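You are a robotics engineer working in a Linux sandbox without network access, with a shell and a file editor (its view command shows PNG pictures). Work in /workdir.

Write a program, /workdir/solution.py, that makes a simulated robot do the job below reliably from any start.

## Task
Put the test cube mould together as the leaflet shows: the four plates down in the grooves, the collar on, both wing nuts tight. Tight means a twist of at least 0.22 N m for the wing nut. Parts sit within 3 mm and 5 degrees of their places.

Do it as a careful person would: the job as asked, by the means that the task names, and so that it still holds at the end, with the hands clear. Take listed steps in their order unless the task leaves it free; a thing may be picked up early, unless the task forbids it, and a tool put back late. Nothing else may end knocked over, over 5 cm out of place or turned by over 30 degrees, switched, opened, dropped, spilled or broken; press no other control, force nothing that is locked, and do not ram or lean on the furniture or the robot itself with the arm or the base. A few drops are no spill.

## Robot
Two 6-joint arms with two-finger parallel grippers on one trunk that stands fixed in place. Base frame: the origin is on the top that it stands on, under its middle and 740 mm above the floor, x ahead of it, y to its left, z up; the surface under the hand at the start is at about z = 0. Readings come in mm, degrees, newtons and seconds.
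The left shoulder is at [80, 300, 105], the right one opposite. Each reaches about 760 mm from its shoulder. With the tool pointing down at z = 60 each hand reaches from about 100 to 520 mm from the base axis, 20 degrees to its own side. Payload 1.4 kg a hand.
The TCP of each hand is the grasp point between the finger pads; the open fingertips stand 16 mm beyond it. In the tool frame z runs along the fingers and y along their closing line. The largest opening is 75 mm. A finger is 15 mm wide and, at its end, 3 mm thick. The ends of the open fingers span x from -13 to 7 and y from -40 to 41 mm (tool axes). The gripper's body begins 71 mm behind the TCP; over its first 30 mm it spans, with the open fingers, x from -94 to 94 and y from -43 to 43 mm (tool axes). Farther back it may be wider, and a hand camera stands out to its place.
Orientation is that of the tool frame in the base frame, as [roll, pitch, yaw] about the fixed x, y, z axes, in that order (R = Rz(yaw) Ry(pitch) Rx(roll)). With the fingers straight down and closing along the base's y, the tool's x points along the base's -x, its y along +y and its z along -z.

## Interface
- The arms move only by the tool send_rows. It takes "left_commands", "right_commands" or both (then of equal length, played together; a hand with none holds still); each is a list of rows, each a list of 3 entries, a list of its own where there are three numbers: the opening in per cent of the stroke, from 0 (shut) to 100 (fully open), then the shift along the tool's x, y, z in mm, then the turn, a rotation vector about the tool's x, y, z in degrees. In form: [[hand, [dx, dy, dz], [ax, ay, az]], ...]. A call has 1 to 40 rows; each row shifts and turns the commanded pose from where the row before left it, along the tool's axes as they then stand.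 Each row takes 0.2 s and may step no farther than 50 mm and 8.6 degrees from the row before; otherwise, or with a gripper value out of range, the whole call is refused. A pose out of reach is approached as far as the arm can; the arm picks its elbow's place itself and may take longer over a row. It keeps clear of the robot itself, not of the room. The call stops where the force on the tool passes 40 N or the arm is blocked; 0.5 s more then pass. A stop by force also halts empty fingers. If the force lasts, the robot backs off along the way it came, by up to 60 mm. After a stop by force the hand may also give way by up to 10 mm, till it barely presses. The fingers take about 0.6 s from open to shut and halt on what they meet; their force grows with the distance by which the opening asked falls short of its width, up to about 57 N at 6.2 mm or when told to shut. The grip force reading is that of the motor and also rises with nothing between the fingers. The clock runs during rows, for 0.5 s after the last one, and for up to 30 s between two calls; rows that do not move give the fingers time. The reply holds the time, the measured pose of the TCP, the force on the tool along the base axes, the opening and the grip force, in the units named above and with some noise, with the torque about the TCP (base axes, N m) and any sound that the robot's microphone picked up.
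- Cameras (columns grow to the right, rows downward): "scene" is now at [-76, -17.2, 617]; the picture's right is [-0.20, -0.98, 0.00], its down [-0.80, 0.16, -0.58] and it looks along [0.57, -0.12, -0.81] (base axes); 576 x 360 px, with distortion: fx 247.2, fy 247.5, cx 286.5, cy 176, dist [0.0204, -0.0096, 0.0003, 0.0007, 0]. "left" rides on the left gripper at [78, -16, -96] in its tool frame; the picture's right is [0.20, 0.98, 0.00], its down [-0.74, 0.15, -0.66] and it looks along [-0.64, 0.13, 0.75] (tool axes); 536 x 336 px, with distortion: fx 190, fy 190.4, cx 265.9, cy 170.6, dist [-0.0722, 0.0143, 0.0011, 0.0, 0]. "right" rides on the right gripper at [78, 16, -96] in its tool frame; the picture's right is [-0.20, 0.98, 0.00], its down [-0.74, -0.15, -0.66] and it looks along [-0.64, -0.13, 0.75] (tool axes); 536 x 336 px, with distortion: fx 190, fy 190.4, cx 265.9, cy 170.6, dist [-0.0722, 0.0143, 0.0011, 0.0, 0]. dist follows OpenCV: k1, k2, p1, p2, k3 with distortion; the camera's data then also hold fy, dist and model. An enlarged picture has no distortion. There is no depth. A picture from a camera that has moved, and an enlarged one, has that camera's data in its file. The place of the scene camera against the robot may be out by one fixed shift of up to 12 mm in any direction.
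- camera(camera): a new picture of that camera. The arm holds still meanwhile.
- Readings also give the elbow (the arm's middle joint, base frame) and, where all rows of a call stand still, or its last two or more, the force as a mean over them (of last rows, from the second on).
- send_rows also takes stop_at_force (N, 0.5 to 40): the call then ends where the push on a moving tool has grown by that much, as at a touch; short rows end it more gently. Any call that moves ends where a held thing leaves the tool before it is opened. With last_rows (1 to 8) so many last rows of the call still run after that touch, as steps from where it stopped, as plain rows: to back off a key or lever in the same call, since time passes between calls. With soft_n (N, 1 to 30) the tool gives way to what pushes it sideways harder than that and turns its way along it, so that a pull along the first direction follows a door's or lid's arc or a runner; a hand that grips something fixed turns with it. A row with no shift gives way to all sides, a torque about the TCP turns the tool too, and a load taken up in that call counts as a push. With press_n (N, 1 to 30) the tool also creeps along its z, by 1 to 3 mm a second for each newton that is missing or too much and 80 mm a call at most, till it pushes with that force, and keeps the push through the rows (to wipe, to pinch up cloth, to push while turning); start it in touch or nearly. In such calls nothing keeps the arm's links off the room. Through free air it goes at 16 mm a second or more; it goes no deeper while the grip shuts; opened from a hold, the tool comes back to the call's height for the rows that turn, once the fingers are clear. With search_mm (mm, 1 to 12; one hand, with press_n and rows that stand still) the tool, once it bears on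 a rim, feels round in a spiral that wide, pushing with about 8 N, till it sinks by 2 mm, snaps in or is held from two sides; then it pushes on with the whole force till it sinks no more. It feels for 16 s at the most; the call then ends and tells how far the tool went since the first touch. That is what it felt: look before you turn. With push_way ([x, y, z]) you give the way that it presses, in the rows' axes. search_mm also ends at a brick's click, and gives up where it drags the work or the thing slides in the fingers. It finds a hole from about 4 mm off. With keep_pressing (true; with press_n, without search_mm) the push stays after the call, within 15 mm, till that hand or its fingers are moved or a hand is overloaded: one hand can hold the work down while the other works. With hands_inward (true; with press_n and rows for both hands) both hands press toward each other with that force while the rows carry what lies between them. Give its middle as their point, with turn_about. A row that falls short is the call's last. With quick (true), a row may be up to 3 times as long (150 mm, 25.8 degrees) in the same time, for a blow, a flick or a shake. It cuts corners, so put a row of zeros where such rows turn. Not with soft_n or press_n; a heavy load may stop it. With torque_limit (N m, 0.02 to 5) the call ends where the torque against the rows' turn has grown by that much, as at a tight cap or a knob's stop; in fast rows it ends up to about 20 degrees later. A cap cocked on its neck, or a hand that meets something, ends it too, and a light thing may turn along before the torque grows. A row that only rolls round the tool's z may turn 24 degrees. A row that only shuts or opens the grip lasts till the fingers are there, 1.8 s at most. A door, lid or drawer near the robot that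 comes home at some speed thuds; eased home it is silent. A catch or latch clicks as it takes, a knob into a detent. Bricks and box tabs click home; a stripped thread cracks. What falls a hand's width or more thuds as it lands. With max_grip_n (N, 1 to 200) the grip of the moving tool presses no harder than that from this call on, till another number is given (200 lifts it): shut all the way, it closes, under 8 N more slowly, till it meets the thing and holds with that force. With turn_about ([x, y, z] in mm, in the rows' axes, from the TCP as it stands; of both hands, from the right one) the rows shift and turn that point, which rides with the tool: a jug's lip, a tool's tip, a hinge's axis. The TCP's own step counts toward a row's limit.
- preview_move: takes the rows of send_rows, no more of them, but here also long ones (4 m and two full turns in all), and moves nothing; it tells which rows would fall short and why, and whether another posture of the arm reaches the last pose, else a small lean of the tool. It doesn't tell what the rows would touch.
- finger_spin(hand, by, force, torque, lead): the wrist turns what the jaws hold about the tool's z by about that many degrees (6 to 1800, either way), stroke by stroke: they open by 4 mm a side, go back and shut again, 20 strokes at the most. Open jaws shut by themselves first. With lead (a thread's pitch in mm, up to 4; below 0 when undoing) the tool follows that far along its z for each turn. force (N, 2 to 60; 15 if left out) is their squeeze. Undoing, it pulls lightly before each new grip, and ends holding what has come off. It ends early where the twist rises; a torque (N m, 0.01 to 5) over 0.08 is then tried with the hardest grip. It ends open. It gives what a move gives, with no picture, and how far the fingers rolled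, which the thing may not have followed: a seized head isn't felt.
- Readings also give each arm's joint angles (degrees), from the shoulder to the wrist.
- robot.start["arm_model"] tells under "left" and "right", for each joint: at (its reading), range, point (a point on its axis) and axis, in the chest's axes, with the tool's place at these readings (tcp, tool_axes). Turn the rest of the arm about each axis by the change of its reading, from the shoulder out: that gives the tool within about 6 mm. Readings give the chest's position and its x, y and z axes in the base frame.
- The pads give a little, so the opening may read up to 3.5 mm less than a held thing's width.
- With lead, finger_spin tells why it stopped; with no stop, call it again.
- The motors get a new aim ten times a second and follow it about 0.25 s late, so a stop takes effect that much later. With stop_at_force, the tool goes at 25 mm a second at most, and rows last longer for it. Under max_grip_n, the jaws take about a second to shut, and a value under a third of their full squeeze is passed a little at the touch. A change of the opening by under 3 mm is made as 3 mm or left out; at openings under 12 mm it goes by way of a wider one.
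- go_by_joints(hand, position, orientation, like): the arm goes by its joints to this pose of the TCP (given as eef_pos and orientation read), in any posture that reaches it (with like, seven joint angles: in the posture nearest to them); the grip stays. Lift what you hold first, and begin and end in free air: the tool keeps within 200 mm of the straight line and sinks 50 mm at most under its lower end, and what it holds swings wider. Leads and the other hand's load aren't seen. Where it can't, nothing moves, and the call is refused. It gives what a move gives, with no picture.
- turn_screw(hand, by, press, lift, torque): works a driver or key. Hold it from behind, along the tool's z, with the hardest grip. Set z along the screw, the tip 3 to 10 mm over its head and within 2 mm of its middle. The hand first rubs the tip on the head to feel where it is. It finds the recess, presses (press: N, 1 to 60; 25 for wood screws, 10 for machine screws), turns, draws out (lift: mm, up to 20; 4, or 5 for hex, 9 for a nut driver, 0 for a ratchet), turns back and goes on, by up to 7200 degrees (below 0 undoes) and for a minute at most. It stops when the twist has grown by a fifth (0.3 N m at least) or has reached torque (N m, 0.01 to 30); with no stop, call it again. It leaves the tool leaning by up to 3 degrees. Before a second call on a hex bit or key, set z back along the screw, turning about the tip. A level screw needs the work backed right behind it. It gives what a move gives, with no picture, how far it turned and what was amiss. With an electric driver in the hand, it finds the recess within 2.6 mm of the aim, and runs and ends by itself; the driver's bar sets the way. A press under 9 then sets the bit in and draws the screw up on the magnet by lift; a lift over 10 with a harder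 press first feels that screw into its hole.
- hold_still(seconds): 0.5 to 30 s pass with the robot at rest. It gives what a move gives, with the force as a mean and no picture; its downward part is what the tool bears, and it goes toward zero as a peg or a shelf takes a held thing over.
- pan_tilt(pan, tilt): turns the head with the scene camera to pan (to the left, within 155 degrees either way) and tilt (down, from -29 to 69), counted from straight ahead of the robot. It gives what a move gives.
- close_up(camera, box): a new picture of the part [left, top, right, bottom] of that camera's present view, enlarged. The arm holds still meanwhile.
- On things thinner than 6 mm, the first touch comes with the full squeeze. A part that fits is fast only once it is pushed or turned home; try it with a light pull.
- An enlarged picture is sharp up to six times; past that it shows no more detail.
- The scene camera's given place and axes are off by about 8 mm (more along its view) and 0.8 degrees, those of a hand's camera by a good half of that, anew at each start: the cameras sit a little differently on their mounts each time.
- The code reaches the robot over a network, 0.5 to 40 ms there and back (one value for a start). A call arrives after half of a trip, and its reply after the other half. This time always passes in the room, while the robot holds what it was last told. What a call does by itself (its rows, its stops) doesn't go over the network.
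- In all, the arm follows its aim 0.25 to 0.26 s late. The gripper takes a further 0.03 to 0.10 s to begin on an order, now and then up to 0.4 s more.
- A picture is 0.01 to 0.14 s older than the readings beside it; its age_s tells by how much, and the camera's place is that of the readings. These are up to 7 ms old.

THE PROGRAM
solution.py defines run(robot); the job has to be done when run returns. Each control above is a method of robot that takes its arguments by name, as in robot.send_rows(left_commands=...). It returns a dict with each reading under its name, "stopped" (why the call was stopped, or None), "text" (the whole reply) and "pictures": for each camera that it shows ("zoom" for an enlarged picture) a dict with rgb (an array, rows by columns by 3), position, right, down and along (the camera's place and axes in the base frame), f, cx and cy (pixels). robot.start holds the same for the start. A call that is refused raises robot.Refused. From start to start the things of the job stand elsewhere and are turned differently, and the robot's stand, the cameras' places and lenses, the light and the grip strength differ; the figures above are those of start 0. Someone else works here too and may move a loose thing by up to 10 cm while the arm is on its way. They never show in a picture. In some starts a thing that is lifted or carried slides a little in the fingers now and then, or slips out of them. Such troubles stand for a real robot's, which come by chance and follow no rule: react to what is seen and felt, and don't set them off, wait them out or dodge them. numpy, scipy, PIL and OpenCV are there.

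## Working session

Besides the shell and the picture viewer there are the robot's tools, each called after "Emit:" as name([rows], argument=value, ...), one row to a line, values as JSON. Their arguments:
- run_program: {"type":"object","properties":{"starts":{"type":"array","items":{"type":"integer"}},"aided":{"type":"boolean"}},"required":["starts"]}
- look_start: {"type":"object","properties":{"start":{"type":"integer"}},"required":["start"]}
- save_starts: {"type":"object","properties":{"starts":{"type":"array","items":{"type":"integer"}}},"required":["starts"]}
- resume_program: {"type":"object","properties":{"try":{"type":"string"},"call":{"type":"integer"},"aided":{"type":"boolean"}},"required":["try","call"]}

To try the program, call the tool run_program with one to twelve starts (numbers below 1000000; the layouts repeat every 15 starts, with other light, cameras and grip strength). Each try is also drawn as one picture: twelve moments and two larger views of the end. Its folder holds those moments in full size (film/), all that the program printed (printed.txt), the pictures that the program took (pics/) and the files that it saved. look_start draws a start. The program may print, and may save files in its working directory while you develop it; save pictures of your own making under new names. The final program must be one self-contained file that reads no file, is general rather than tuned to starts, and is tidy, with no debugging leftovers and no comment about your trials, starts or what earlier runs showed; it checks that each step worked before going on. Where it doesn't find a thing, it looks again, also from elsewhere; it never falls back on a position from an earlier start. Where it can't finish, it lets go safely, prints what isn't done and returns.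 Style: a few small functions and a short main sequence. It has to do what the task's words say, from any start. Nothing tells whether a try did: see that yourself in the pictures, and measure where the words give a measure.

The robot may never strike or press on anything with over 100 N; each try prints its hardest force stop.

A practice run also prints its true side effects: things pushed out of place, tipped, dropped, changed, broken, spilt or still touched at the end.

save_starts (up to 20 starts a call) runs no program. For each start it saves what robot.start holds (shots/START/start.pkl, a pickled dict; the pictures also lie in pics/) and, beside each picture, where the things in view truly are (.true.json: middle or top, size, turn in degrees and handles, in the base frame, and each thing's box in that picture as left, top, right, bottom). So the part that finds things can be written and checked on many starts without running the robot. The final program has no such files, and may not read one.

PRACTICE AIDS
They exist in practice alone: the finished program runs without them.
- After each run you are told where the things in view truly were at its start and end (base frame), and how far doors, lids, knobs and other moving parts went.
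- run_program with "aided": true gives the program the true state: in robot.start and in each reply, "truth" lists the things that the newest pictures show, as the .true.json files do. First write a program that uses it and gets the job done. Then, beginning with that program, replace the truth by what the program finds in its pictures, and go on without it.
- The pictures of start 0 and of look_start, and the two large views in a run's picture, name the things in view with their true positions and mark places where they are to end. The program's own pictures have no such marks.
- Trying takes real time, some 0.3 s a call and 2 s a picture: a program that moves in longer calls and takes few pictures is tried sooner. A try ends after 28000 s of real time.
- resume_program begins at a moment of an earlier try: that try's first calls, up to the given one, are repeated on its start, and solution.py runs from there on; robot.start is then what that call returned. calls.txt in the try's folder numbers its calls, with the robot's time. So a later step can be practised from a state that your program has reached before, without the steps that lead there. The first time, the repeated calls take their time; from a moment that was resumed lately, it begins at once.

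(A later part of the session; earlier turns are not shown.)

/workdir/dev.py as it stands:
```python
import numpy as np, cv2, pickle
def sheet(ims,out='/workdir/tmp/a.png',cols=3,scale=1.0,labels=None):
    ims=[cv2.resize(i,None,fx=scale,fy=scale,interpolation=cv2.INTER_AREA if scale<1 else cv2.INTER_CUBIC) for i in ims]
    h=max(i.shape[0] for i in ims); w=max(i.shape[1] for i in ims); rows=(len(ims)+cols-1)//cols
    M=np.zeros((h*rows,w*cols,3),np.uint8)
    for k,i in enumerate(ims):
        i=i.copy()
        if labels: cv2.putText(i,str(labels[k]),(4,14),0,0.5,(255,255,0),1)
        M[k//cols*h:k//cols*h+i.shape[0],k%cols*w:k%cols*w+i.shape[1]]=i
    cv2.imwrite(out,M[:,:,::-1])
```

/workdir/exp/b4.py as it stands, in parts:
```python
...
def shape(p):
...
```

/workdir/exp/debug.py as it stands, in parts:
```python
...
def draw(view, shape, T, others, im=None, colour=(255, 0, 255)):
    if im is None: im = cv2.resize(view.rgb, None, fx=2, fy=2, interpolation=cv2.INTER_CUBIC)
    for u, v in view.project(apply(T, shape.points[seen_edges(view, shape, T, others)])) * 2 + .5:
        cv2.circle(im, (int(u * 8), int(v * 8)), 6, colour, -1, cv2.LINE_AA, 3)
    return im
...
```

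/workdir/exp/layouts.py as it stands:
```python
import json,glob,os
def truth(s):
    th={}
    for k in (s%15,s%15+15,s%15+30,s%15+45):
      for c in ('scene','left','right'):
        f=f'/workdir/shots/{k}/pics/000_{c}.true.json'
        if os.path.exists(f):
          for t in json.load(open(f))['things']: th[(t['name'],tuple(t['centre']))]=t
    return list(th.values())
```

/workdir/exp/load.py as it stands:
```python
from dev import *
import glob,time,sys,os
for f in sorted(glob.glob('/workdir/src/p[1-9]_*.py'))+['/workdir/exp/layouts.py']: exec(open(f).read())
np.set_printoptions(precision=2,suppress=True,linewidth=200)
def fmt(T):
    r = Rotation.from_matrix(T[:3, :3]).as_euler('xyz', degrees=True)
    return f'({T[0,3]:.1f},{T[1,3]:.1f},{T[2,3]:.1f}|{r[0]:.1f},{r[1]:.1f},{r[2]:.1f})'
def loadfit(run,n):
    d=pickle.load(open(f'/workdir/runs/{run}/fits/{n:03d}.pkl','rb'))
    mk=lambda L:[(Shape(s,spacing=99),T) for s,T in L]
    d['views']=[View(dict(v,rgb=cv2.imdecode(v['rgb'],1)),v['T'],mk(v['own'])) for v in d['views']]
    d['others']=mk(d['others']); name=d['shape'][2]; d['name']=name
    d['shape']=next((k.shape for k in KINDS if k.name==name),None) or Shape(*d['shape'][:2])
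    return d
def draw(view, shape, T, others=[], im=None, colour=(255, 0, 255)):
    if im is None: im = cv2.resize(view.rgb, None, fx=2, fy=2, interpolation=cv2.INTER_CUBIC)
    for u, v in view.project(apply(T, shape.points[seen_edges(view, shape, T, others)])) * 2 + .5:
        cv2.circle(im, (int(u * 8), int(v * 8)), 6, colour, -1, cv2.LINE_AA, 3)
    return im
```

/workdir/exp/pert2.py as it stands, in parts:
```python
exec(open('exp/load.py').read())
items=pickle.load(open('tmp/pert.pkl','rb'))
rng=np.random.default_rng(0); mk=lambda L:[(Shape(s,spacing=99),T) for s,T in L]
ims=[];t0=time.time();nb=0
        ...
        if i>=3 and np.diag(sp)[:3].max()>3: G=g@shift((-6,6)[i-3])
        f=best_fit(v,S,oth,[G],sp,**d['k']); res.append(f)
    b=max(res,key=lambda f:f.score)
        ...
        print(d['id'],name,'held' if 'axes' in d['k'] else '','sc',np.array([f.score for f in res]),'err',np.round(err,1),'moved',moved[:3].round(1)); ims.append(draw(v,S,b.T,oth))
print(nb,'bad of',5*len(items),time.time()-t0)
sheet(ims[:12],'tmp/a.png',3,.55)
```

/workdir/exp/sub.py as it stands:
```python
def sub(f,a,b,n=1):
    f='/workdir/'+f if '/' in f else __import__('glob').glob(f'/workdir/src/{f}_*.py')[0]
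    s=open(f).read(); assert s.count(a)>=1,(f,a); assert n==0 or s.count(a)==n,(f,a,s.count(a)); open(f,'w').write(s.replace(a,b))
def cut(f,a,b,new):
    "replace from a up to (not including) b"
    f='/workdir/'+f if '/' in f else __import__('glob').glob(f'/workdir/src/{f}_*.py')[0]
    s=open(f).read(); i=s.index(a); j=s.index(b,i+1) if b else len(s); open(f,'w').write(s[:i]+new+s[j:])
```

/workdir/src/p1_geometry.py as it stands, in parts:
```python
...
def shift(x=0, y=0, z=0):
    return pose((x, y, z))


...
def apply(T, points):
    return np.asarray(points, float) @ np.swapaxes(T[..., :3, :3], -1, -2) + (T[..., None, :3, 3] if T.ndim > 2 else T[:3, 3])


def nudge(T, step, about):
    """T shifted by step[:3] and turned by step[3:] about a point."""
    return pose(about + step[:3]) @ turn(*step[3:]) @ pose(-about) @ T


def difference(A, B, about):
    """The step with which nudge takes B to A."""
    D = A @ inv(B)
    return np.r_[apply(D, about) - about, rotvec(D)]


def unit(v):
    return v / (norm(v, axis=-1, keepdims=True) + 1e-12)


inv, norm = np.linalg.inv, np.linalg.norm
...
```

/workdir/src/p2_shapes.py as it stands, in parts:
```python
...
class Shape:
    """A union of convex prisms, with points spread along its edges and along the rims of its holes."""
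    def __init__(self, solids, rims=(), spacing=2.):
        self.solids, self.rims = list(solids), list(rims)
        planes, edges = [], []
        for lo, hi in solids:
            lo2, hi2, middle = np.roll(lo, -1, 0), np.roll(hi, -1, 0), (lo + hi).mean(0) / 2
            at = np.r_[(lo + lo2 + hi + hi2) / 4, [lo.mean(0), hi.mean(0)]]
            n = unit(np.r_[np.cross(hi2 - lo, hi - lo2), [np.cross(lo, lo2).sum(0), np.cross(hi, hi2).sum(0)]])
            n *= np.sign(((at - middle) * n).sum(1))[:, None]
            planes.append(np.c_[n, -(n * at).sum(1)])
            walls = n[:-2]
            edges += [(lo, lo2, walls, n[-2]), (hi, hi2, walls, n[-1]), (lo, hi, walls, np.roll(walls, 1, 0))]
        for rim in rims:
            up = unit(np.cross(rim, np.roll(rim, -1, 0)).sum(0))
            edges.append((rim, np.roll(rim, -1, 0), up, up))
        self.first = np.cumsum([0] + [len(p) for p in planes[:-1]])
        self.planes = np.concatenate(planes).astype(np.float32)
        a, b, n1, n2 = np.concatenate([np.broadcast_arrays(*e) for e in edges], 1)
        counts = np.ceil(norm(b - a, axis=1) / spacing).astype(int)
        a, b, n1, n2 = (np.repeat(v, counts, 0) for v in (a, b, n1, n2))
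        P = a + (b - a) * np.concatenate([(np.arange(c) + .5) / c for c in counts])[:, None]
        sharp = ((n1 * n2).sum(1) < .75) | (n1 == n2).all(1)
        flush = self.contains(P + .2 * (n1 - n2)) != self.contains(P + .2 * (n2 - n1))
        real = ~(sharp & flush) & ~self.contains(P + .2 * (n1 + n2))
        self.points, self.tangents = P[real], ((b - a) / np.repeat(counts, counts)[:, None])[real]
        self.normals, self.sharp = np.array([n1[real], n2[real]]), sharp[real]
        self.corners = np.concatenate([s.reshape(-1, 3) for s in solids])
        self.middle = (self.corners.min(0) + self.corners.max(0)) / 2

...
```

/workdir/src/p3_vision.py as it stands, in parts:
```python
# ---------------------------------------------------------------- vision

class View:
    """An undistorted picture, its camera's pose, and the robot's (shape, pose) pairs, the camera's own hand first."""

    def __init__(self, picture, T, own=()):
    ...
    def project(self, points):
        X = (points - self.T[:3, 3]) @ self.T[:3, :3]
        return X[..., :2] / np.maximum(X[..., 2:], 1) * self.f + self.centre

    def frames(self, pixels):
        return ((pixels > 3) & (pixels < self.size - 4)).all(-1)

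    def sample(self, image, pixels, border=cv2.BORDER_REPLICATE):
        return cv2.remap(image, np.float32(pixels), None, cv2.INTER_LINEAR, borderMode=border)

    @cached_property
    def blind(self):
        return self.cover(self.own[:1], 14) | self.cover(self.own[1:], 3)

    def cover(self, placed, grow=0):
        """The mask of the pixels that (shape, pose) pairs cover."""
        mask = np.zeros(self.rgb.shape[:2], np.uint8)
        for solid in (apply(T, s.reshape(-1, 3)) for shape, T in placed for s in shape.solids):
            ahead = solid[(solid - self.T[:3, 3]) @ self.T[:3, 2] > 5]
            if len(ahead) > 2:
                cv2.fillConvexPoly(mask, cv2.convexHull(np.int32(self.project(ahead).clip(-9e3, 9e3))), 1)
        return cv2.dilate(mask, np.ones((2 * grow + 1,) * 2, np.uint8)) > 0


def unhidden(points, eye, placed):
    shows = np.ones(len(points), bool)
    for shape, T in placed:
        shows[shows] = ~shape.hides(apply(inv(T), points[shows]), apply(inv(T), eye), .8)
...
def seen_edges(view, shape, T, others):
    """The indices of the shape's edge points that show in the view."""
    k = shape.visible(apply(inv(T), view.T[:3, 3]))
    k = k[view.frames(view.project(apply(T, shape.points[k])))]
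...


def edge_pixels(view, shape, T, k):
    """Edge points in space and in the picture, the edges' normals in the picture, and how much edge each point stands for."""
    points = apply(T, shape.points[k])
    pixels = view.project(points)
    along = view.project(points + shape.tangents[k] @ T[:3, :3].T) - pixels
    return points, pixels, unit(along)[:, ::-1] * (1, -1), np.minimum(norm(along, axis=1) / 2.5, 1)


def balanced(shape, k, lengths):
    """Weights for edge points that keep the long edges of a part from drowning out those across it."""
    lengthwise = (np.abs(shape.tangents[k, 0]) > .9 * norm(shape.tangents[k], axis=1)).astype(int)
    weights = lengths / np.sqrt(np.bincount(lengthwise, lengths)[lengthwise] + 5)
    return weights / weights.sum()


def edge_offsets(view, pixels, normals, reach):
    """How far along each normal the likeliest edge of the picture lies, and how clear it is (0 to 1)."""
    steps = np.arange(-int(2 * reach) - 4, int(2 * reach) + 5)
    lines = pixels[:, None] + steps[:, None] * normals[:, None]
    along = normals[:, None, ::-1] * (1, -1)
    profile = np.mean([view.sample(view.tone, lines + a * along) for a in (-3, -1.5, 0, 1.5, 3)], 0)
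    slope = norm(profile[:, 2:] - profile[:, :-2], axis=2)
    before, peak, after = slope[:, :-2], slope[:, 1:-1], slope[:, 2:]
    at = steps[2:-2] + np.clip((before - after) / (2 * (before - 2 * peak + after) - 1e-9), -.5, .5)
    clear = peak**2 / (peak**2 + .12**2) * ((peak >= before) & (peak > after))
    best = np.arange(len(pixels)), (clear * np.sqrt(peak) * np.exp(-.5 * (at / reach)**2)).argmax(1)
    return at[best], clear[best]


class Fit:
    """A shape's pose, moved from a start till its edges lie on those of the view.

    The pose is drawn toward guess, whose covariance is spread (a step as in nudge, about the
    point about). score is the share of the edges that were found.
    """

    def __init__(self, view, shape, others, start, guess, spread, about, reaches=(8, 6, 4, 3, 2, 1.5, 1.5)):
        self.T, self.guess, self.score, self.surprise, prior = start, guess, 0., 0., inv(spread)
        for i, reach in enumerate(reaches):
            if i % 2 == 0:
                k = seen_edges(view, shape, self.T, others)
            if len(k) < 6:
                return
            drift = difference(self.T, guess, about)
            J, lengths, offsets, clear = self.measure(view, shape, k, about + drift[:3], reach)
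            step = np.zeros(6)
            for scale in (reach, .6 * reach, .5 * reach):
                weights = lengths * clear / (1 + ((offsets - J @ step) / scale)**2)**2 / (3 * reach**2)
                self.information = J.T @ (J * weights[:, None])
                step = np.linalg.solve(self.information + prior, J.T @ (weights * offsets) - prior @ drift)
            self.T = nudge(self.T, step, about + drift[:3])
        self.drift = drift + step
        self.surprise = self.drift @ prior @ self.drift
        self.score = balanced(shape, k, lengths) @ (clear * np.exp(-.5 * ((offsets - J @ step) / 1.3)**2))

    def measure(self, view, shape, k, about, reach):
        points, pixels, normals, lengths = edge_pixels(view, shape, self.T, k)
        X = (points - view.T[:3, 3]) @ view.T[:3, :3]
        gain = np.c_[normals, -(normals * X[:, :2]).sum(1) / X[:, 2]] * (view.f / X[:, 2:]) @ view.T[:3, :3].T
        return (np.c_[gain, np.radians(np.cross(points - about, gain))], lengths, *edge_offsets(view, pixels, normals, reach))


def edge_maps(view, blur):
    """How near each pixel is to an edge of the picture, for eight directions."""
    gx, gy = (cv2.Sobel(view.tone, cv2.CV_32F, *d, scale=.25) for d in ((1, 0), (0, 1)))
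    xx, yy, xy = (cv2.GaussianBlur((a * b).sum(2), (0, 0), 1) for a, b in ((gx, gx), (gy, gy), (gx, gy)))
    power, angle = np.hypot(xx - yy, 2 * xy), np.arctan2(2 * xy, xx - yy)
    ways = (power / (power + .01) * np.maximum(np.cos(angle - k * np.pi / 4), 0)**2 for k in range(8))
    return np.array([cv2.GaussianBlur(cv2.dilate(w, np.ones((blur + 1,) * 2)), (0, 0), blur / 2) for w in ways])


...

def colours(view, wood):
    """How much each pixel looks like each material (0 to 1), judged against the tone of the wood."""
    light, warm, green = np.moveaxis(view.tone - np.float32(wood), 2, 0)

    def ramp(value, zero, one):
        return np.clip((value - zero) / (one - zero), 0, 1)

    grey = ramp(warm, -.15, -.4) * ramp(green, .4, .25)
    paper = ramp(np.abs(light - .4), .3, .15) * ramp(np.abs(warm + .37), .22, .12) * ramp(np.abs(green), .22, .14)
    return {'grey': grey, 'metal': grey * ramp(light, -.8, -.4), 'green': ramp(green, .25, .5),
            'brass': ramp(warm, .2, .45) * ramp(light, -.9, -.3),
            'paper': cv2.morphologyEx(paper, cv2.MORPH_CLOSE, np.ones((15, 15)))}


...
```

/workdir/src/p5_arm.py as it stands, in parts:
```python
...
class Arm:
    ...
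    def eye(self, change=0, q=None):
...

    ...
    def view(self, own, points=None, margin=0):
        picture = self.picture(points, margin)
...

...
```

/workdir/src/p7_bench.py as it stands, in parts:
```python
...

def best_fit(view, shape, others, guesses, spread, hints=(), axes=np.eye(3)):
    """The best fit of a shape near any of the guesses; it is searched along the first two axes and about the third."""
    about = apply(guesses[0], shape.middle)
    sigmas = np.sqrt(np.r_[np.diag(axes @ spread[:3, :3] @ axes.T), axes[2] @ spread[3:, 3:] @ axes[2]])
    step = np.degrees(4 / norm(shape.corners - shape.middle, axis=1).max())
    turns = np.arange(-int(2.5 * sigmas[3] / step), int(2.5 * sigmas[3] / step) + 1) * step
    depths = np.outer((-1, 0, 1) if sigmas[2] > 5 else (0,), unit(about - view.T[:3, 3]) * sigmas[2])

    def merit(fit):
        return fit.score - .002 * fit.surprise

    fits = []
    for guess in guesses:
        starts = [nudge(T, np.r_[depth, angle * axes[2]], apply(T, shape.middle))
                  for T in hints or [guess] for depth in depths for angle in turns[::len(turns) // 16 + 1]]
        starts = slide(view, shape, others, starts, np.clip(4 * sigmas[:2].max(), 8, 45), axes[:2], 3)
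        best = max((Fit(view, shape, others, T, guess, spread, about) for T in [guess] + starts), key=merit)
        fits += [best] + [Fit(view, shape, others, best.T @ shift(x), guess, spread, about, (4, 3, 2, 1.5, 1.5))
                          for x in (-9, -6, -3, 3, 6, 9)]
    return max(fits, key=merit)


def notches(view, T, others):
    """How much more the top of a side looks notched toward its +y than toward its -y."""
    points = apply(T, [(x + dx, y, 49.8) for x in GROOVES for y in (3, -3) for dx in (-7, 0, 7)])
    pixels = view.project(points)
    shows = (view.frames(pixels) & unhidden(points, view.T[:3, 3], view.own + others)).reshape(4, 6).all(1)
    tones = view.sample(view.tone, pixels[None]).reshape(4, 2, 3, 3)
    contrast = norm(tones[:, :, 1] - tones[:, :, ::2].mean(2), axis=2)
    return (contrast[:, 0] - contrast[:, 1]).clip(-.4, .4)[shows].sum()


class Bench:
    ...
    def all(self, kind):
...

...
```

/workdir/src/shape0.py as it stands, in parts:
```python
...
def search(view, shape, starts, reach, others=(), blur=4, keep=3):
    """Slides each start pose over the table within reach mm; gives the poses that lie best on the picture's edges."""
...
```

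```bash
cd /workdir; cp -r src tmp/src_013; python3 - <<'E'
exec(open('exp/sub.py').read())
cut('p3','def edge_maps','def colours','''def search(view, shape, others, start, guess, spread):
    """Poses around the start in which the shape lies well on the picture's edges, by differential evolution."""
    chance, about = np.random.default_rng(0), apply(start, shape.middle)
    drift, prior = difference(start, guess, apply(guess, shape.middle)), inv(spread)
    steps = chance.multivariate_normal(np.zeros(6), spread, 3000) * chance.uniform(.1, 2.2, (3000, 1))
    T = start
    for blur, count in ((8, 300), (4, 200), (2, 100)):
        k = seen_edges(view, shape, T, others)
        if len(k) < 10:
            return []
        _, _, normals, lengths = edge_pixels(view, shape, T, k)
        shares = np.cumsum(balanced(shape, k, lengths))
        picks = np.searchsorted(shares, (np.arange(200) + .5) / 200)
        ways = np.round(np.arctan2(normals[picks, 1], normals[picks, 0]) * 8 / np.pi).astype(int) % 8
        points, maps = apply(start, shape.points[k[picks]]) - about, view.edge_maps(blur)

        def merits(steps):
            turned = points @ Rotation.from_rotvec(-steps[:, 3:], degrees=True).as_matrix()
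            pixels = view.project(turned + (about + steps[:, None, :3]))
            u, v = np.clip(pixels + .5, 0, view.size - 1).astype(int).transpose(2, 0, 1)
            return maps[ways, v, u].mean(1) - DOUBT * (((steps + drift) @ prior) * (steps + drift)).sum(1)

        steps = steps[np.argsort(-merits(steps))[:count]]
        scores = merits(steps)
        for _ in range(20):
            a, b = steps[chance.integers(count, size=(2, count))]
            trials = steps + (a - b) * chance.uniform(.3, 1, (count, 1))**2
            trial_scores = merits(trials)
            steps, scores = np.where((trial_scores > scores)[:, None], trials, steps), np.maximum(scores, trial_scores)
        T = nudge(start, steps[scores.argmax()], about)
    found = []
    for step in steps[np.argsort(-scores)]:
        T = nudge(start, step, about)
        pixels = view.project(apply(T, shape.points[k[picks]]))
        if all(np.abs(pixels - other).max() > 4 for _, other in found):
            found.append((T, pixels))
    return [T for T, _ in found[:5]]


''')
sub('p3','''    @cached_property
    def blind''','''    @cached_property
    def edges(self):
        """How clearly each pixel lies on an edge, for eight directions."""
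        gx, gy = (cv2.Sobel(self.tone, cv2.CV_32F, *d, scale=.25) for d in ((1, 0), (0, 1)))
        xx, yy, xy = (cv2.GaussianBlur((a * b).sum(2), (0, 0), .7) for a, b in ((gx, gx), (gy, gy), (gx, gy)))
        power, angle = np.hypot(xx - yy, 2 * xy), np.arctan2(2 * xy, xx - yy)
        crest = np.minimum(power / (cv2.dilate(power, np.ones((3, 3))) + 1e-9) * 1.2, 1)
        return [crest * power / (power + .01) * np.maximum(np.cos(angle - k * np.pi / 4), 0)**2 for k in range(8)]

    def edge_maps(self, blur):
        """How near each pixel is to an edge, for eight directions; the border stands for what is out of sight."""
        maps = np.array([cv2.GaussianBlur(cv2.dilate(w, np.ones((blur | 1,) * 2)), (0, 0), blur / 2) for w in self.edges])
        maps[:, [0, -1]] = maps[:, :, [0, -1]] = .25
        return maps

    @cached_property
    def blind''')
sub('p3','''# ---------------------------------------------------------------- vision
''','''# ---------------------------------------------------------------- vision

DOUBT = .002  # what a fit's score loses for each squared standard deviation that it lies off the guess

''')
sub('p3','reaches=(8, 6, 4, 3, 2, 1.5, 1.5)','reaches=(3, 2, 1.5, 1.5)')
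sub('p3','''    def __init__(self, view, shape, others, start, guess, spread, about, reaches''','''    def __init__(self, view, shape, others, start, guess, spread, reaches''')
sub('p3','''self.surprise, prior = start, guess, 0., 0., inv(spread)
''','''self.surprise = start, guess, 0., 0.
        prior, about = inv(spread), apply(guess, shape.middle)
''')
sub('p3','''(a step as in nudge, about the
    point about). score''','''(a step as in nudge, about the
    shape's middle). score''')
cut('p7','def best_fit','def notches','')
sub('p3','def colours','''def best_fit(view, shape, others, guesses, spread, hints=()):
    """The best fit of a shape near any of the guesses, or near the hints where there are any."""
    fits = [Fit(view, shape, others, T, guess, spread) for guess in guesses for start in hints or [guess]
            for T in [start] + search(view, shape, others, start, guess, spread)]
    return max(fits, key=lambda fit: fit.score - DOUBT * fit.surprise)


def colours''')
sub('exp/pert2.py',",**d['k'])",")")
cut('exp/pert2.py','    err=[','print(nb','''    err=[norm(apply(f.T,S.corners)-apply(b.T,S.corners),axis=1).max() for f in res]
    gap=[b.score-f.score for f in res]
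    bad=[e>1.5 and x>.04 for e,x in zip(err,gap)]; nb+=sum(bad)
    stats.setdefault((name,'axes' in d['k']),[]).extend(zip(err,gap))
    if any(bad): 
        print(d['id'],name,'held' if 'axes' in d['k'] else '','sc',np.array([f.score for f in res]),'err',np.round(err,1),'su',np.round([f.surprise for f in res])); ims.append(draw(v,S,b.T,oth))
for k,v in stats.items(): print(k,len(v),'err pct',np.percentile(np.array(v)[:,0],(50,80,95)),'gap',np.percentile(np.array(v)[:,1],(50,80,95)))
''')
sub('exp/pert2.py','ims=[];','ims=[];stats={};')
E
python3 - < exp/pert2.py
```

```text
('013_start4', 2) side  sc [0.74 0.68 0.7  0.74 0.74] err [0.  7.7 2.3 0.1 0.1] su [0. 2. 4. 0. 0.]
('013_start4', 5) nut  sc [0.76 0.71 0.73 0.76 0.76] err [0.  3.  2.6 0.  0. ] su [0. 3. 3. 0. 0.]
('013_start4', 10) base  sc [0.81 0.75 0.79 0.81 0.81] err [0.6 5.  2.1 1.5 0. ] su [1. 4. 4. 1. 1.]
('013_start4', 11) collar  sc [0.9  0.85 0.9  0.74 0.72] err [0.  3.6 2.3 6.3 6.2] su [0. 3. 2. 7. 5.]
('013_start4', 15) base  sc [0.74 0.74 0.78 0.75 0.73] err [2.2 3.3 0.  2.5 3.7] su [4. 5. 4. 8. 2.]
('013_start4', 17) side  sc [0.77 0.75 0.72 0.75 0.76] err [0.  3.1 5.3 4.3 1.9] su [ 0.  6. 11.  3.  3.]
('013_start4', 18) side  sc [0.75 0.7  0.7  0.71 0.67] err [0.  1.9 3.5 1.8 3.1] su [0. 4. 1. 2. 1.]
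('013_start4', 20) side held sc [0.73 0.66 0.67 0.7  0.73] err [2.4 2.9 9.  3.7 0. ] su [ 0. 10.  4.  2.  2.]
('013_start4', 21) base  sc [0.68 0.67 0.54 0.57 0.7 ] err [3.1 5.6 8.4 8.1 0. ] su [0. 3. 1. 0. 4.]
('013_start4', 24) side held sc [0.69 0.59 0.64 0.69 0.69] err [ 0.2 19.9  2.3  0.   1. ] su [0. 4. 3. 2. 2.]
('013_start4', 27) side held sc [0.69 0.67 0.59 0.68 0.69] err [0.3 1.8 7.4 0.3 0. ] su [0. 2. 2. 2. 2.]
('013_start4', 30) side held sc [0.69 0.62 0.69 0.69 0.69] err [0.2 6.8 0.3 0.  0.4] su [0. 3. 3. 2. 2.]
('013_start4', 31) side  sc [0.63 0.64 0.64 0.59 0.57] err [3.8 3.7 0.  8.3 4.1] su [0. 4. 1. 0. 2.]
('013_start4', 32) side  sc [0.79 0.8  0.68 0.79 0.75] err [2.6 0.  4.2 3.8 3. ] su [ 7.  4. 14.  2. 20.]
('013_start4', 35) side held sc [0.79 0.8  0.7  0.76 0.72] err [6.1 0.  9.3 3.4 8.7] su [1. 2. 4. 0. 2.]
('013_start4', 36) mould  sc [0.76 0.73 0.76 0.71 0.76] err [1.  1.7 0.  4.3 1.6] su [ 0.  3. 11.  7.  7.]
('013_start4', 39) side held sc [0.69 0.51 0.74 0.75 0.59] err [ 3.3 13.7  6.5  0.   8.8] su [1. 4. 4. 0. 1.]
('013_start4', 42) side held sc [0.67 0.58 0.66 0.73 0.58] err [3.5 7.4 4.9 0.  6.8] su [1. 6. 2. 0. 2.]
('013_start4', 43) side  sc [0.77 0.76 0.65 0.68 0.71] err [0.  0.7 0.9 6.7 3.8] su [0. 9. 0. 0. 0.]
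('013_start4', 45) plate  sc [0.79 0.77 0.77 0.58 0.48] err [0.  0.9 0.6 6.1 5.8] su [0. 2. 1. 3. 1.]
('013_start4', 47) plate held sc [0.82 0.8  0.76 0.81 0.82] err [0.  4.1 2.  1.5 1.7] su [0. 5. 8. 2. 2.]
('013_start4', 51) plate held sc [0.8  0.76 0.77 0.79 0.78] err [0.  3.7 2.4 1.8 1.6] su [0. 3. 2. 2. 2.]
('013_start4', 54) plate held sc [0.82 0.63 0.72 0.81 0.8 ] err [0.  4.8 3.9 1.1 1.9] su [ 0.  5. 10.  2.  2.]
('013_start4', 57) plate held sc [0.81 0.76 0.77 0.81 0.8 ] err [0.  3.3 5.  1.  1.7] su [ 0. 10. 20.  2.  2.]
('013_start4', 58) plate  sc [0.81 0.7  0.7  0.67 0.79] err [0.  3.1 2.4 5.6 5.4] su [0. 0. 2. 0. 0.]
('013_start4', 59) plate  sc [0.8  0.8  0.67 0.8  0.79] err [1.  0.  2.1 1.2 0.9] su [0. 6. 3. 2. 2.]
('013_start4', 60) plate  sc [0.76 0.71 0.7  0.65 0.74] err [0.  0.8 1.5 3.2 0.7] su [0. 3. 1. 3. 2.]
('013_start4', 101) plate  sc [0.86 0.58 0.81 0.67 0.76] err [0.  7.6 0.9 6.2 4.6] su [0. 7. 3. 0. 1.]
('013_start4', 112) plate  sc [0.74 0.73 0.63 0.73 0.65] err [0.  1.6 1.5 1.2 2.8] su [0. 0. 1. 1. 1.]
('013_start4', 116) plate held sc [0.7  0.54 0.69 0.69 0.7 ] err [1.7 7.1 6.7 2.3 0. ] su [0. 1. 5. 2. 2.]
('013_start4', 128) mould  sc [0.7  0.71 0.65 0.68 0.68] err [0.3 0.  1.5 0.8 1. ] su [ 6.  7.  4.  5. 13.]
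('013_start4', 142) plate  sc [0.87 0.84 0.7  0.79 0.72] err [0.  1.5 2.1 5.6 5.8] su [0. 2. 1. 0. 0.]
('013_start4', 144) collar  sc [0.91 0.9  0.9  0.86 0.9 ] err [0.  0.8 0.7 2.7 0.8] su [ 0.  5. 10. 11.  9.]
('011_start0', 4) nut  sc [0.61 0.55 0.6  0.61 0.61] err [0.  8.7 1.9 0.1 0. ] su [ 0. 13.  8.  0.  0.]
('011_start0', 13) base  sc [0.82 0.77 0.76 0.82 0.82] err [0.  5.6 1.6 0.8 0.7] su [ 0.  7. 10.  1.  1.]
('011_start0', 16) side  sc [0.65 0.6  0.64 0.59 0.71] err [ 6.6  8.9  7.2 13.1  0. ] su [0. 3. 3. 0. 1.]
('011_start0', 17) side  sc [0.55 0.55 0.57 0.51 0.58] err [ 6.1  5.2  6.3 11.9  0. ] su [0. 1. 1. 0. 0.]
('011_start0', 18) side held sc [0.51 0.47 0.55 0.44 0.6 ] err [ 7.1  6.7  5.2 11.7  0. ] su [0. 2. 5. 0. 0.]
('012_start0', 6) nut  sc [0.62 0.62 0.57 0.62 0.62] err [0.  1.7 3.9 0.  0.1] su [ 0.  8. 10.  0.  0.]
('012_start0', 13) base  sc [0.82 0.81 0.76 0.82 0.82] err [0.7 1.3 2.9 0.  1.5] su [0. 3. 6. 1. 1.]
('012_start0', 16) side  sc [0.61 0.63 0.58 0.65 0.57] err [ 5.   1.9 11.5  0.   9.6] su [0. 4. 2. 0. 1.]
('012_start0', 17) side  sc [0.61 0.59 0.51 0.56 0.64] err [ 5.6  9.4  9.2 12.1  0. ] su [1. 2. 3. 1. 1.]
('012_start0', 18) side  sc [0.55 0.5  0.55 0.63 0.61] err [2.6 2.4 2.6 0.  2.6] su [0. 3. 4. 1. 3.]
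('012_start0', 19) side  sc [0.54 0.51 0.5  0.55 0.52] err [3.2 5.7 7.2 0.  5.2] su [0. 1. 2. 1. 1.]
('012_start0', 20) side held sc [0.5  0.46 0.46 0.44 0.58] err [ 7.1 12.9 16.5 12.1  0. ] su [0. 4. 8. 1. 0.]
('012_start0', 21) base  sc [0.68 0.68 0.65 0.66 0.56] err [5.2 0.  6.3 5.  9.6] su [0. 6. 1. 2. 0.]
('012_start0', 22) base  sc [0.76 0.34 0.69 0.65 0.64] err [ 0.   8.8 13.2  5.9  6. ] su [4. 5. 6. 4. 4.]
('012_start0', 24) side held sc [0.55 0.57 0.49 0.45 0.65] err [ 6.9  8.5  9.5 12.8  0. ] su [0. 2. 2. 0. 0.]
('012_start0', 25) side  sc [0.53 0.53 0.52 0.49 0.61] err [ 5.7  6.5  6.9 11.2  0. ] su [0. 4. 2. 1. 0.]
('013_start2', 2) collar  sc [0.65 0.67 0.63 0.65 0.65] err [4.3 0.  4.7 4.  4. ] su [1. 3. 2. 1. 1.]
('013_start2', 3) side  sc [0.51 0.59 0.48 0.51 0.52] err [2.3 0.  6.1 2.4 2.2] su [0. 3. 3. 1. 1.]
('013_start2', 17) rack  sc [0.52 0.57 0.42 0.45 0.45] err [ 6.1  0.  13.2  5.5  5.3] su [ 0. 15.  1.  1.  2.]
('base', False) 80 err pct [1.08 3.41 8.12] gap [0.   0.03 0.12]
('side', False) 115 err pct [ 2.62  6.08 10.07] gap [0.02 0.07 0.11]
('nut', False) 40 err pct [0.27 3.6  3.94] gap [0.   0.01 0.05]
('collar', False) 50 err pct [0.94 4.   4.9 ] gap [0.   0.02 0.05]
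('rack', False) 20 err pct [1.1  2.75 6.49] gap [0.   0.03 0.12]
('side', True) 50 err pct [ 4.3   8.84 13.31] gap [0.05 0.12 0.16]
('mould', False) 50 err pct [0.63 1.45 1.78] gap [0.01 0.02 0.04]
('plate', False) 40 err pct [1.5  4.74 6.09] gap [0.02 0.12 0.22]
('plate', True) 45 err pct [1.96 4.14 6.32] gap [0.01 0.03 0.09]
('collar', True) 10 err pct [0.46 0.92 1.59] gap [0.   0.   0.02]
109 bad of 500 130.3599498271942
```

```bash
cd /workdir; cat > exp/pert3.py <<'E'
exec(open('exp/load.py').read())
items=pickle.load(open('tmp/pert.pkl','rb'))
mk=lambda L:[(Shape(s,spacing=99),T) for s,T in L]
ims=[]
for d in items:
  if d['id'] in [('013_start4',45),('013_start4',43),('013_start4',11)]:
    v=d['views'][0]; v=View(v,v['T'],mk(v['own'])); oth=mk(d['others']); name=d['shape'][2]
    S=next((k.shape for k in KINDS if k.name==name),None)
    g=d['T']; sp=d['spread']; G=g@shift(6); mid=apply(g,S.middle)
    print(d['id'],np.sqrt(np.diag(sp)), difference(G,g,mid))
    for T in [g]+search(v,S,oth,G,G,sp):
        f=Fit(v,S,oth,T,G,sp); print(difference(T,g,mid),difference(f.T,g,mid),round(f.score,2),round(f.surprise,1))
    print(np.sqrt(np.diag(inv(f.information+1e-6*np.eye(6)))))
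    ims+= [draw(v,S,f.T,oth), np.uint8(np.dstack([v.edge_maps(2).max(0)]*3)*255).repeat(2,0).repeat(2,1)]
sheet(ims,'tmp/a.png',2,.7)
E
python3 - < exp/pert3.py
```

```text
('013_start4', 11) [1.15 1.3  2.98 0.42 0.4  0.29] [-1.93  5.68  0.01 -0.    0.   -0.  ]
[-0.  0.  0. -0.  0. -0.] [-2.51  3.67  3.06 -0.39 -0.22 -0.18] 0.72 4.9
[-1.8   2.    2.87  0.06 -0.22  0.  ] [-2.51  3.69  3.06 -0.39 -0.22 -0.18] 0.72 4.9
[1.5  1.44 2.47 0.53 0.72 0.27]
('013_start4', 43) [2.25 2.23 0.75 0.33 0.33 2.02] [ 0.54 -5.98  0.01  0.   -0.   -0.  ]
[ 0.  0.  0.  0. -0. -0.] [ 0.47 -5.21 -0.   -0.01  0.02 -0.01] 0.72 0.1
[ 0.1  -2.08  0.83 -0.51 -0.09 -0.1 ] [ 0.47 -5.23 -0.   -0.01  0.02 -0.01] 0.71 0.1
[0.68 1.07 2.09 1.3  1.46 0.23]
('013_start4', 45) [1.21 0.84 1.8  0.42 0.7  0.35] [-6.   -0.01  0.03 -0.    0.   -0.  ]
[ 0.  0.  0. -0.  0. -0.] [-5.7   0.3   1.42  0.14  0.19 -0.02] 0.47 0.9
[-0.81  0.1   0.63  0.18  0.44 -0.38] [-5.67  0.31  1.47  0.14  0.2  -0.03] 0.47 1.0
[-3.29  0.58  2.81  0.43  1.1  -0.54] [-5.64  0.32  1.5   0.15  0.2  -0.04] 0.48 1.1
[5.32 1.05 3.83 1.38 4.33 0.73]
```

View /workdir/tmp/a.png

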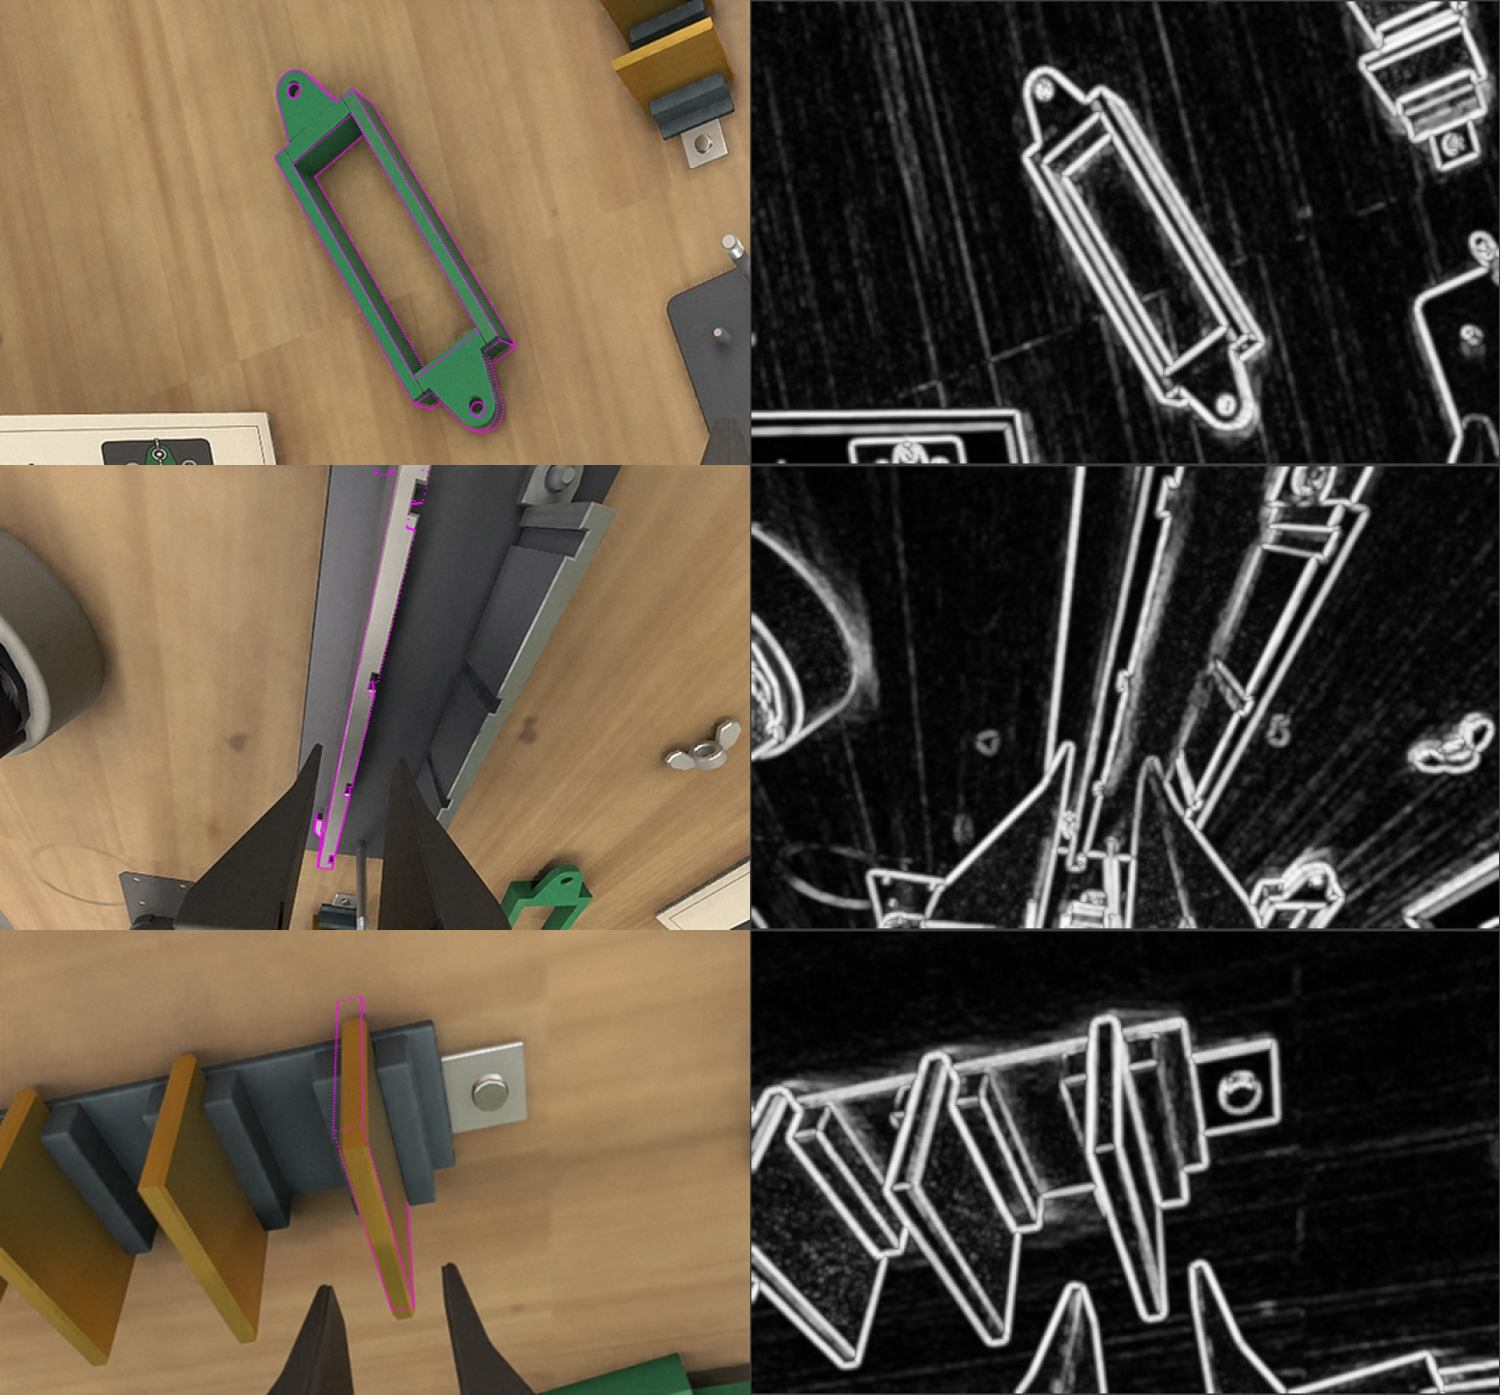

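```bash
cd /workdir; python3 - <<'E'
exec(open('exp/sub.py').read())
sub('p2','''        self.normals, self.sharp = np.array([n1[real], n2[real]]), sharp[real]
''','''        self.normals, self.sharp = np.array([n1[real], n2[real]]), sharp[real]
        self.edge = np.repeat(np.arange(len(counts)), counts)[real]
''')
cut('p3','def edge_pixels','def edge_offsets','''def edge_pixels(view, shape, T, k):
    """Edge points in space and in the picture, the edges' normals in the picture, and the points' weights.

    The weights keep the long edges of a part from drowning out the short ones.
    """
    points = apply(T, shape.points[k])
    pixels = view.project(points)
    along = view.project(points + shape.tangents[k] @ T[:3, :3].T) - pixels
    lengths = np.minimum(norm(along, axis=1), 6)
    return points, pixels, unit(along)[:, ::-1] * (1, -1), lengths / np.sqrt(np.bincount(shape.edge[k], lengths)[shape.edge[k]] + 8)


''')
sub('p3','J, lengths, offsets, clear','J, shares, offsets, clear')
sub('p3','weights = lengths * clear / (1 + ((offsets - J @ step) / scale)**2)**2 / (3 * reach**2)','weights = TRUST * shares * clear / (1 + ((offsets - J @ step) / scale)**2)**2')
sub('p3','self.score = balanced(shape, k, lengths) @ (clear * np.exp(-.5 * ((offsets - J @ step) / 1.3)**2))','self.score = np.average(clear * np.exp(-.5 * ((offsets - J @ step) / 1.3)**2), weights=shares)')
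sub('p3','points, pixels, normals, lengths = edge_pixels(view, shape, self.T, k)','points, pixels, normals, shares = edge_pixels(view, shape, self.T, k)')
sub('p3','gain))], lengths,','gain))], shares,')
sub('p3','''        _, _, normals, lengths = edge_pixels(view, shape, T, k)
        shares = np.cumsum(balanced(shape, k, lengths))
        picks = np.searchsorted(shares, (np.arange(200) + .5) / 200)
''','''        _, _, normals, shares = edge_pixels(view, shape, T, k)
        picks = np.searchsorted(np.cumsum(shares), (np.arange(200) + .5) / 200 * shares.sum())
''')
sub('p3','DOUBT = .002 ','TRUST = 2.  # how much an edge point of unit weight tells, per square pixel\nDOUBT = .002 ')
cut('p3','        crest =','    @cached_property\n    def blind','''        maps = []
        for way in np.arange(8) * np.pi / 8:
            sides = [cv2.warpAffine(power, np.array([(1, 0, s * np.cos(way)), (0, 1, s * np.sin(way))]), power.shape[::-1]) for s in (-1, 1)]
            maps.append((power >= np.maximum(*sides)) * power / (power + .01) * np.maximum(np.cos(angle - 2 * way), 0)**2)
        return np.float32(maps)

    def edge_maps(self, blur):
        """How near each pixel is to an edge, for eight directions; the border stands for what is out of sight."""
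        maps = self.edges.copy()
        for step in range(2 * blur):
            around = cv2.getStructuringElement((cv2.MORPH_CROSS, cv2.MORPH_RECT)[step % 2], (3, 3))
            maps = np.maximum(maps, np.array([cv2.dilate(m, around) for m in maps]) * (1 - .6 / (blur + 1)))
        maps[:, [0, -1]] = maps[:, :, [0, -1]] = .25
        return maps

''')
sub('p3','((8, 300), (4, 200), (2, 100))','((6, 300), (3, 200), (1, 100))')
E
python3 - < exp/pert3.py; python3 - < exp/pert2.py
```

```text
('013_start4', 11) [1.15 1.3  2.98 0.42 0.4  0.29] [-1.93  5.68  0.01 -0.    0.   -0.  ]
[-0.  0.  0. -0.  0. -0.] [-0.75  0.74  1.2   0.25 -0.08  0.17] 0.9 26.0
[-1.21  1.22  1.87  0.17  0.01  0.1 ] [-0.75  0.74  1.2   0.25 -0.08  0.17] 0.9 26.1
[0.6  0.5  0.99 0.17 0.29 0.09]
('013_start4', 43) [2.25 2.23 0.75 0.33 0.33 2.02] [ 0.54 -5.98  0.01  0.   -0.   -0.  ]
[ 0.  0.  0.  0. -0. -0.] [-0.12 -1.7   1.27 -0.57  0.16 -0.01] 0.73 9.8
[-0.14 -1.77  1.42 -0.42  0.09 -0.04] [-0.12 -1.71  1.27 -0.58  0.15 -0.  ] 0.74 9.9
[0.13 0.14 0.39 0.27 0.32 0.07]
('013_start4', 45) [1.21 0.84 1.8  0.42 0.7  0.35] [-6.   -0.01  0.03 -0.    0.   -0.  ]
[ 0.  0.  0. -0.  0. -0.] [-2.78  0.47  2.39  0.23  1.46 -0.5 ] 0.7 17.7
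[-0.48 -0.03  0.38 -0.1   0.4  -0.32] [-2.78  0.47  2.39  0.23  1.46 -0.5 ] 0.7 17.7
[-2.4   0.49  1.92  0.38  1.65 -0.45] [-2.78  0.47  2.39  0.23  1.46 -0.5 ] 0.71 17.7
[1.39 0.31 1.26 0.28 0.7  0.21]
('013_start4', 13) side  sc [0.32 0.35 0.33 0.3  0.32] err [6.3 0.  7.9 3.6 9.3] su [ 0.  4. 16.  0.  0.]
('013_start4', 24) side held sc [0.67 0.66 0.82 0.67 0.67] err [7.4 7.  0.  7.4 7.4] su [ 0. 17. 36.  2.  2.]
('013_start4', 31) side  sc [0.64 0.65 0.6  0.5  0.64] err [0.2 0.  4.6 7.7 0.2] su [10. 12.  1.  1. 16.]
('013_start4', 32) side  sc [0.81 0.81 0.8  0.82 0.77] err [0.6 0.9 1.  0.  6.4] su [20. 20. 37. 11. 29.]
('013_start4', 39) side held sc [0.79 0.59 0.79 0.79 0.79] err [ 0.1 14.5  0.6  0.2  0. ] su [3. 6. 6. 1. 9.]
('013_start4', 45) plate  sc [0.79 0.79 0.79 0.78 0.71] err [0.  0.3 0.2 4.7 4.4] su [ 1.  5.  3. 14. 18.]
('013_start4', 60) plate  sc [0.78 0.76 0.77 0.73 0.78] err [0.  0.4 0.9 3.1 0.6] su [1. 6. 5. 6. 4.]
('013_start4', 101) plate  sc [0.85 0.78 0.86 0.84 0.84] err [2.1 8.7 0.  3.8 0.3] su [0. 8. 5. 4. 9.]
('011_start0', 4) nut  sc [0.62 0.57 0.62 0.62 0.62] err [0.  6.1 0.9 0.1 0. ] su [ 1. 16. 10.  2.  2.]
('011_start0', 16) side  sc [0.6  0.68 0.68 0.68 0.68] err [5.9 0.5 0.  0.4 0.6] su [ 4. 17. 13. 21.  1.]
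('011_start0', 17) side  sc [0.54 0.53 0.64 0.47 0.65] err [ 9.3  6.1  4.6 13.1  0. ] su [ 7. 13. 22.  4. 19.]
('011_start0', 18) side held sc [0.67 0.59 0.66 0.59 0.6 ] err [0.  6.7 1.3 6.5 8.5] su [35. 10. 43. 15.  0.]
('012_start0', 17) side  sc [0.6  0.58 0.58 0.52 0.68] err [ 9.1  6.5  7.  14.2  0. ] su [10. 10. 24.  9.  8.]
('012_start0', 19) side  sc [0.51 0.47 0.51 0.58 0.5 ] err [5.  7.1 7.6 0.  7.2] su [3. 2. 8. 9. 5.]
('012_start0', 20) side held sc [0.59 0.67 0.58 0.45 0.67] err [7.6 0.  7.3 8.9 4.3] su [ 5. 16. 20.  4. 35.]
('012_start0', 21) base  sc [0.64 0.67 0.63 0.67 0.64] err [ 7.   4.9  6.7  0.  14.1] su [0. 6. 2. 3. 3.]
('012_start0', 22) base  sc [0.76 0.72 0.77 0.76 0.72] err [14.5 15.6  0.  15.6 14.3] su [ 4. 20. 10.  9.  9.]
('012_start0', 24) side held sc [0.65 0.74 0.73 0.73 0.65] err [4.7 0.  4.3 7.4 4.9] su [ 5. 33. 50. 46.  1.]
('012_start0', 25) side  sc [0.64 0.64 0.51 0.5  0.64] err [0.  1.7 6.6 6.9 0.2] su [20. 20.  8. 13.  9.]
('012_start0', 26) side  sc [0.52 0.52 0.47 0.53 0.53] err [1.9 2.6 5.4 0.  1.6] su [6. 7. 6. 5. 8.]
('013_start2', 9) base  sc [0.73 0.73 0.52 0.73 0.73] err [ 0.   0.1 10.7  0.   0. ] su [ 0.  7. 18.  0.  0.]
('base', False) 80 err pct [ 0.43  1.83 14.13] gap [0.   0.01 0.04]
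('side', False) 115 err pct [0.61 5.43 8.26] gap [0.   0.03 0.11]
('nut', False) 40 err pct [1.23 2.73 3.4 ] gap [0.   0.01 0.03]
('collar', False) 50 err pct [0.52 1.85 4.6 ] gap [0.   0.01 0.01]
('rack', False) 20 err pct [0.65 1.62 2.95] gap [0.   0.01 0.01]
('side', True) 50 err pct [0.27 7.33 9.86] gap [0.   0.08 0.15]
('mould', False) 50 err pct [0.2  0.56 0.89] gap [0.   0.   0.01]
('plate', False) 40 err pct [0.58 2.43 4.39] gap [0.01 0.03 0.05]
('plate', True) 45 err pct [0.76 1.75 3.45] gap [0.   0.   0.01]
('collar', True) 10 err pct [0.39 0.63 1.38] gap [0.   0.01 0.01]
40 bad of 500 153.535138130188
```

```bash
cd /workdir; cat > exp/pert3.py <<'E'
exec(open('exp/load.py').read())
items=pickle.load(open('tmp/pert.pkl','rb'))
mk=lambda L:[(Shape(s,spacing=99),T) for s,T in L]
ims=[]
for d in items:
  if d['id'] in [('011_start0',16),('011_start0',17),('011_start0',18),('012_start0',17),('012_start0',20),('012_start0',24),('013_start4',24),('013_start4',13)]:
    v=d['views'][0]; v=View(v,v['T'],mk(v['own'])); oth=mk(d['others']); name=d['shape'][2]
    S=next((k.shape for k in KINDS if k.name==name),None)
    g=d['T']; sp=d['spread']; mid=apply(g,S.middle)
    fs=[best_fit(v,S,oth,[g@shift(x,0,z)],sp*4) for x in (-8,0,8) for z in (-3,3)]
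    f=max(fs,key=lambda f:f.score); e=difference(f.T,g,mid)
    print(d['id'],np.sqrt(np.diag(sp)), np.r_[e[:3]@g[:3,:3],e[3:]@g[:3,:3]], np.array([f.score for f in fs]))
    c=int(np.median(v.project(apply(f.T,S.points))[:,0])*2); c=min(max(c,200),870)
    ims+= [draw(v,S,f.T,oth)[:,c-120:c+120]]
sheet(ims,'tmp/a.png',8,1)
E
python3 - < exp/pert3.py
```

```text
('013_start4', 13) [12.2  12.16  1.18  0.28  0.3   4.03] [33.56  0.12 -3.09 -0.24 -0.02  0.09] [0.36 0.36 0.38 0.35 0.37 0.35]
('013_start4', 24) [0.81 3.98 4.   3.98 1.08 1.  ] [-0.32 -2.82  1.1  -7.18  0.99 -0.17] [0.77 0.77 0.83 0.82 0.85 0.85]
('011_start0', 16) [3.51 3.79 2.58 0.9  1.08 0.52] [ 7.04  0.14  0.88 -0.57  0.41 -0.27] [0.68 0.69 0.68 0.69 0.68 0.68]
('011_start0', 17) [1.29 1.48 1.79 0.66 0.51 0.35] [ 7.95 -0.59  1.13 -2.46  0.64 -0.39] [0.54 0.54 0.59 0.66 0.66 0.66]
('011_start0', 18) [0.8  2.97 3.   2.98 1.07 1.  ] [ 5.62 -2.14  0.81 -5.47  2.21 -0.36] [0.51 0.7  0.7  0.7  0.7  0.71]
('012_start0', 17) [1.27 1.44 1.94 0.7  0.56 0.35] [ 6.55 -0.23  0.87 -1.53  1.22 -0.26] [0.55 0.6  0.68 0.68 0.68 0.68]
('012_start0', 20) [0.8  2.97 3.   2.98 1.07 1.  ] [ 6.54 -0.74  1.2  -1.55  1.45  0.05] [0.69 0.5  0.69 0.69 0.71 0.69]
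('012_start0', 24) [3.  0.7 3.  1.  3.  1. ] [ 6.26 -1.9   0.66 -5.34  1.64 -0.41] [0.74 0.74 0.74 0.74 0.74 0.74]
```

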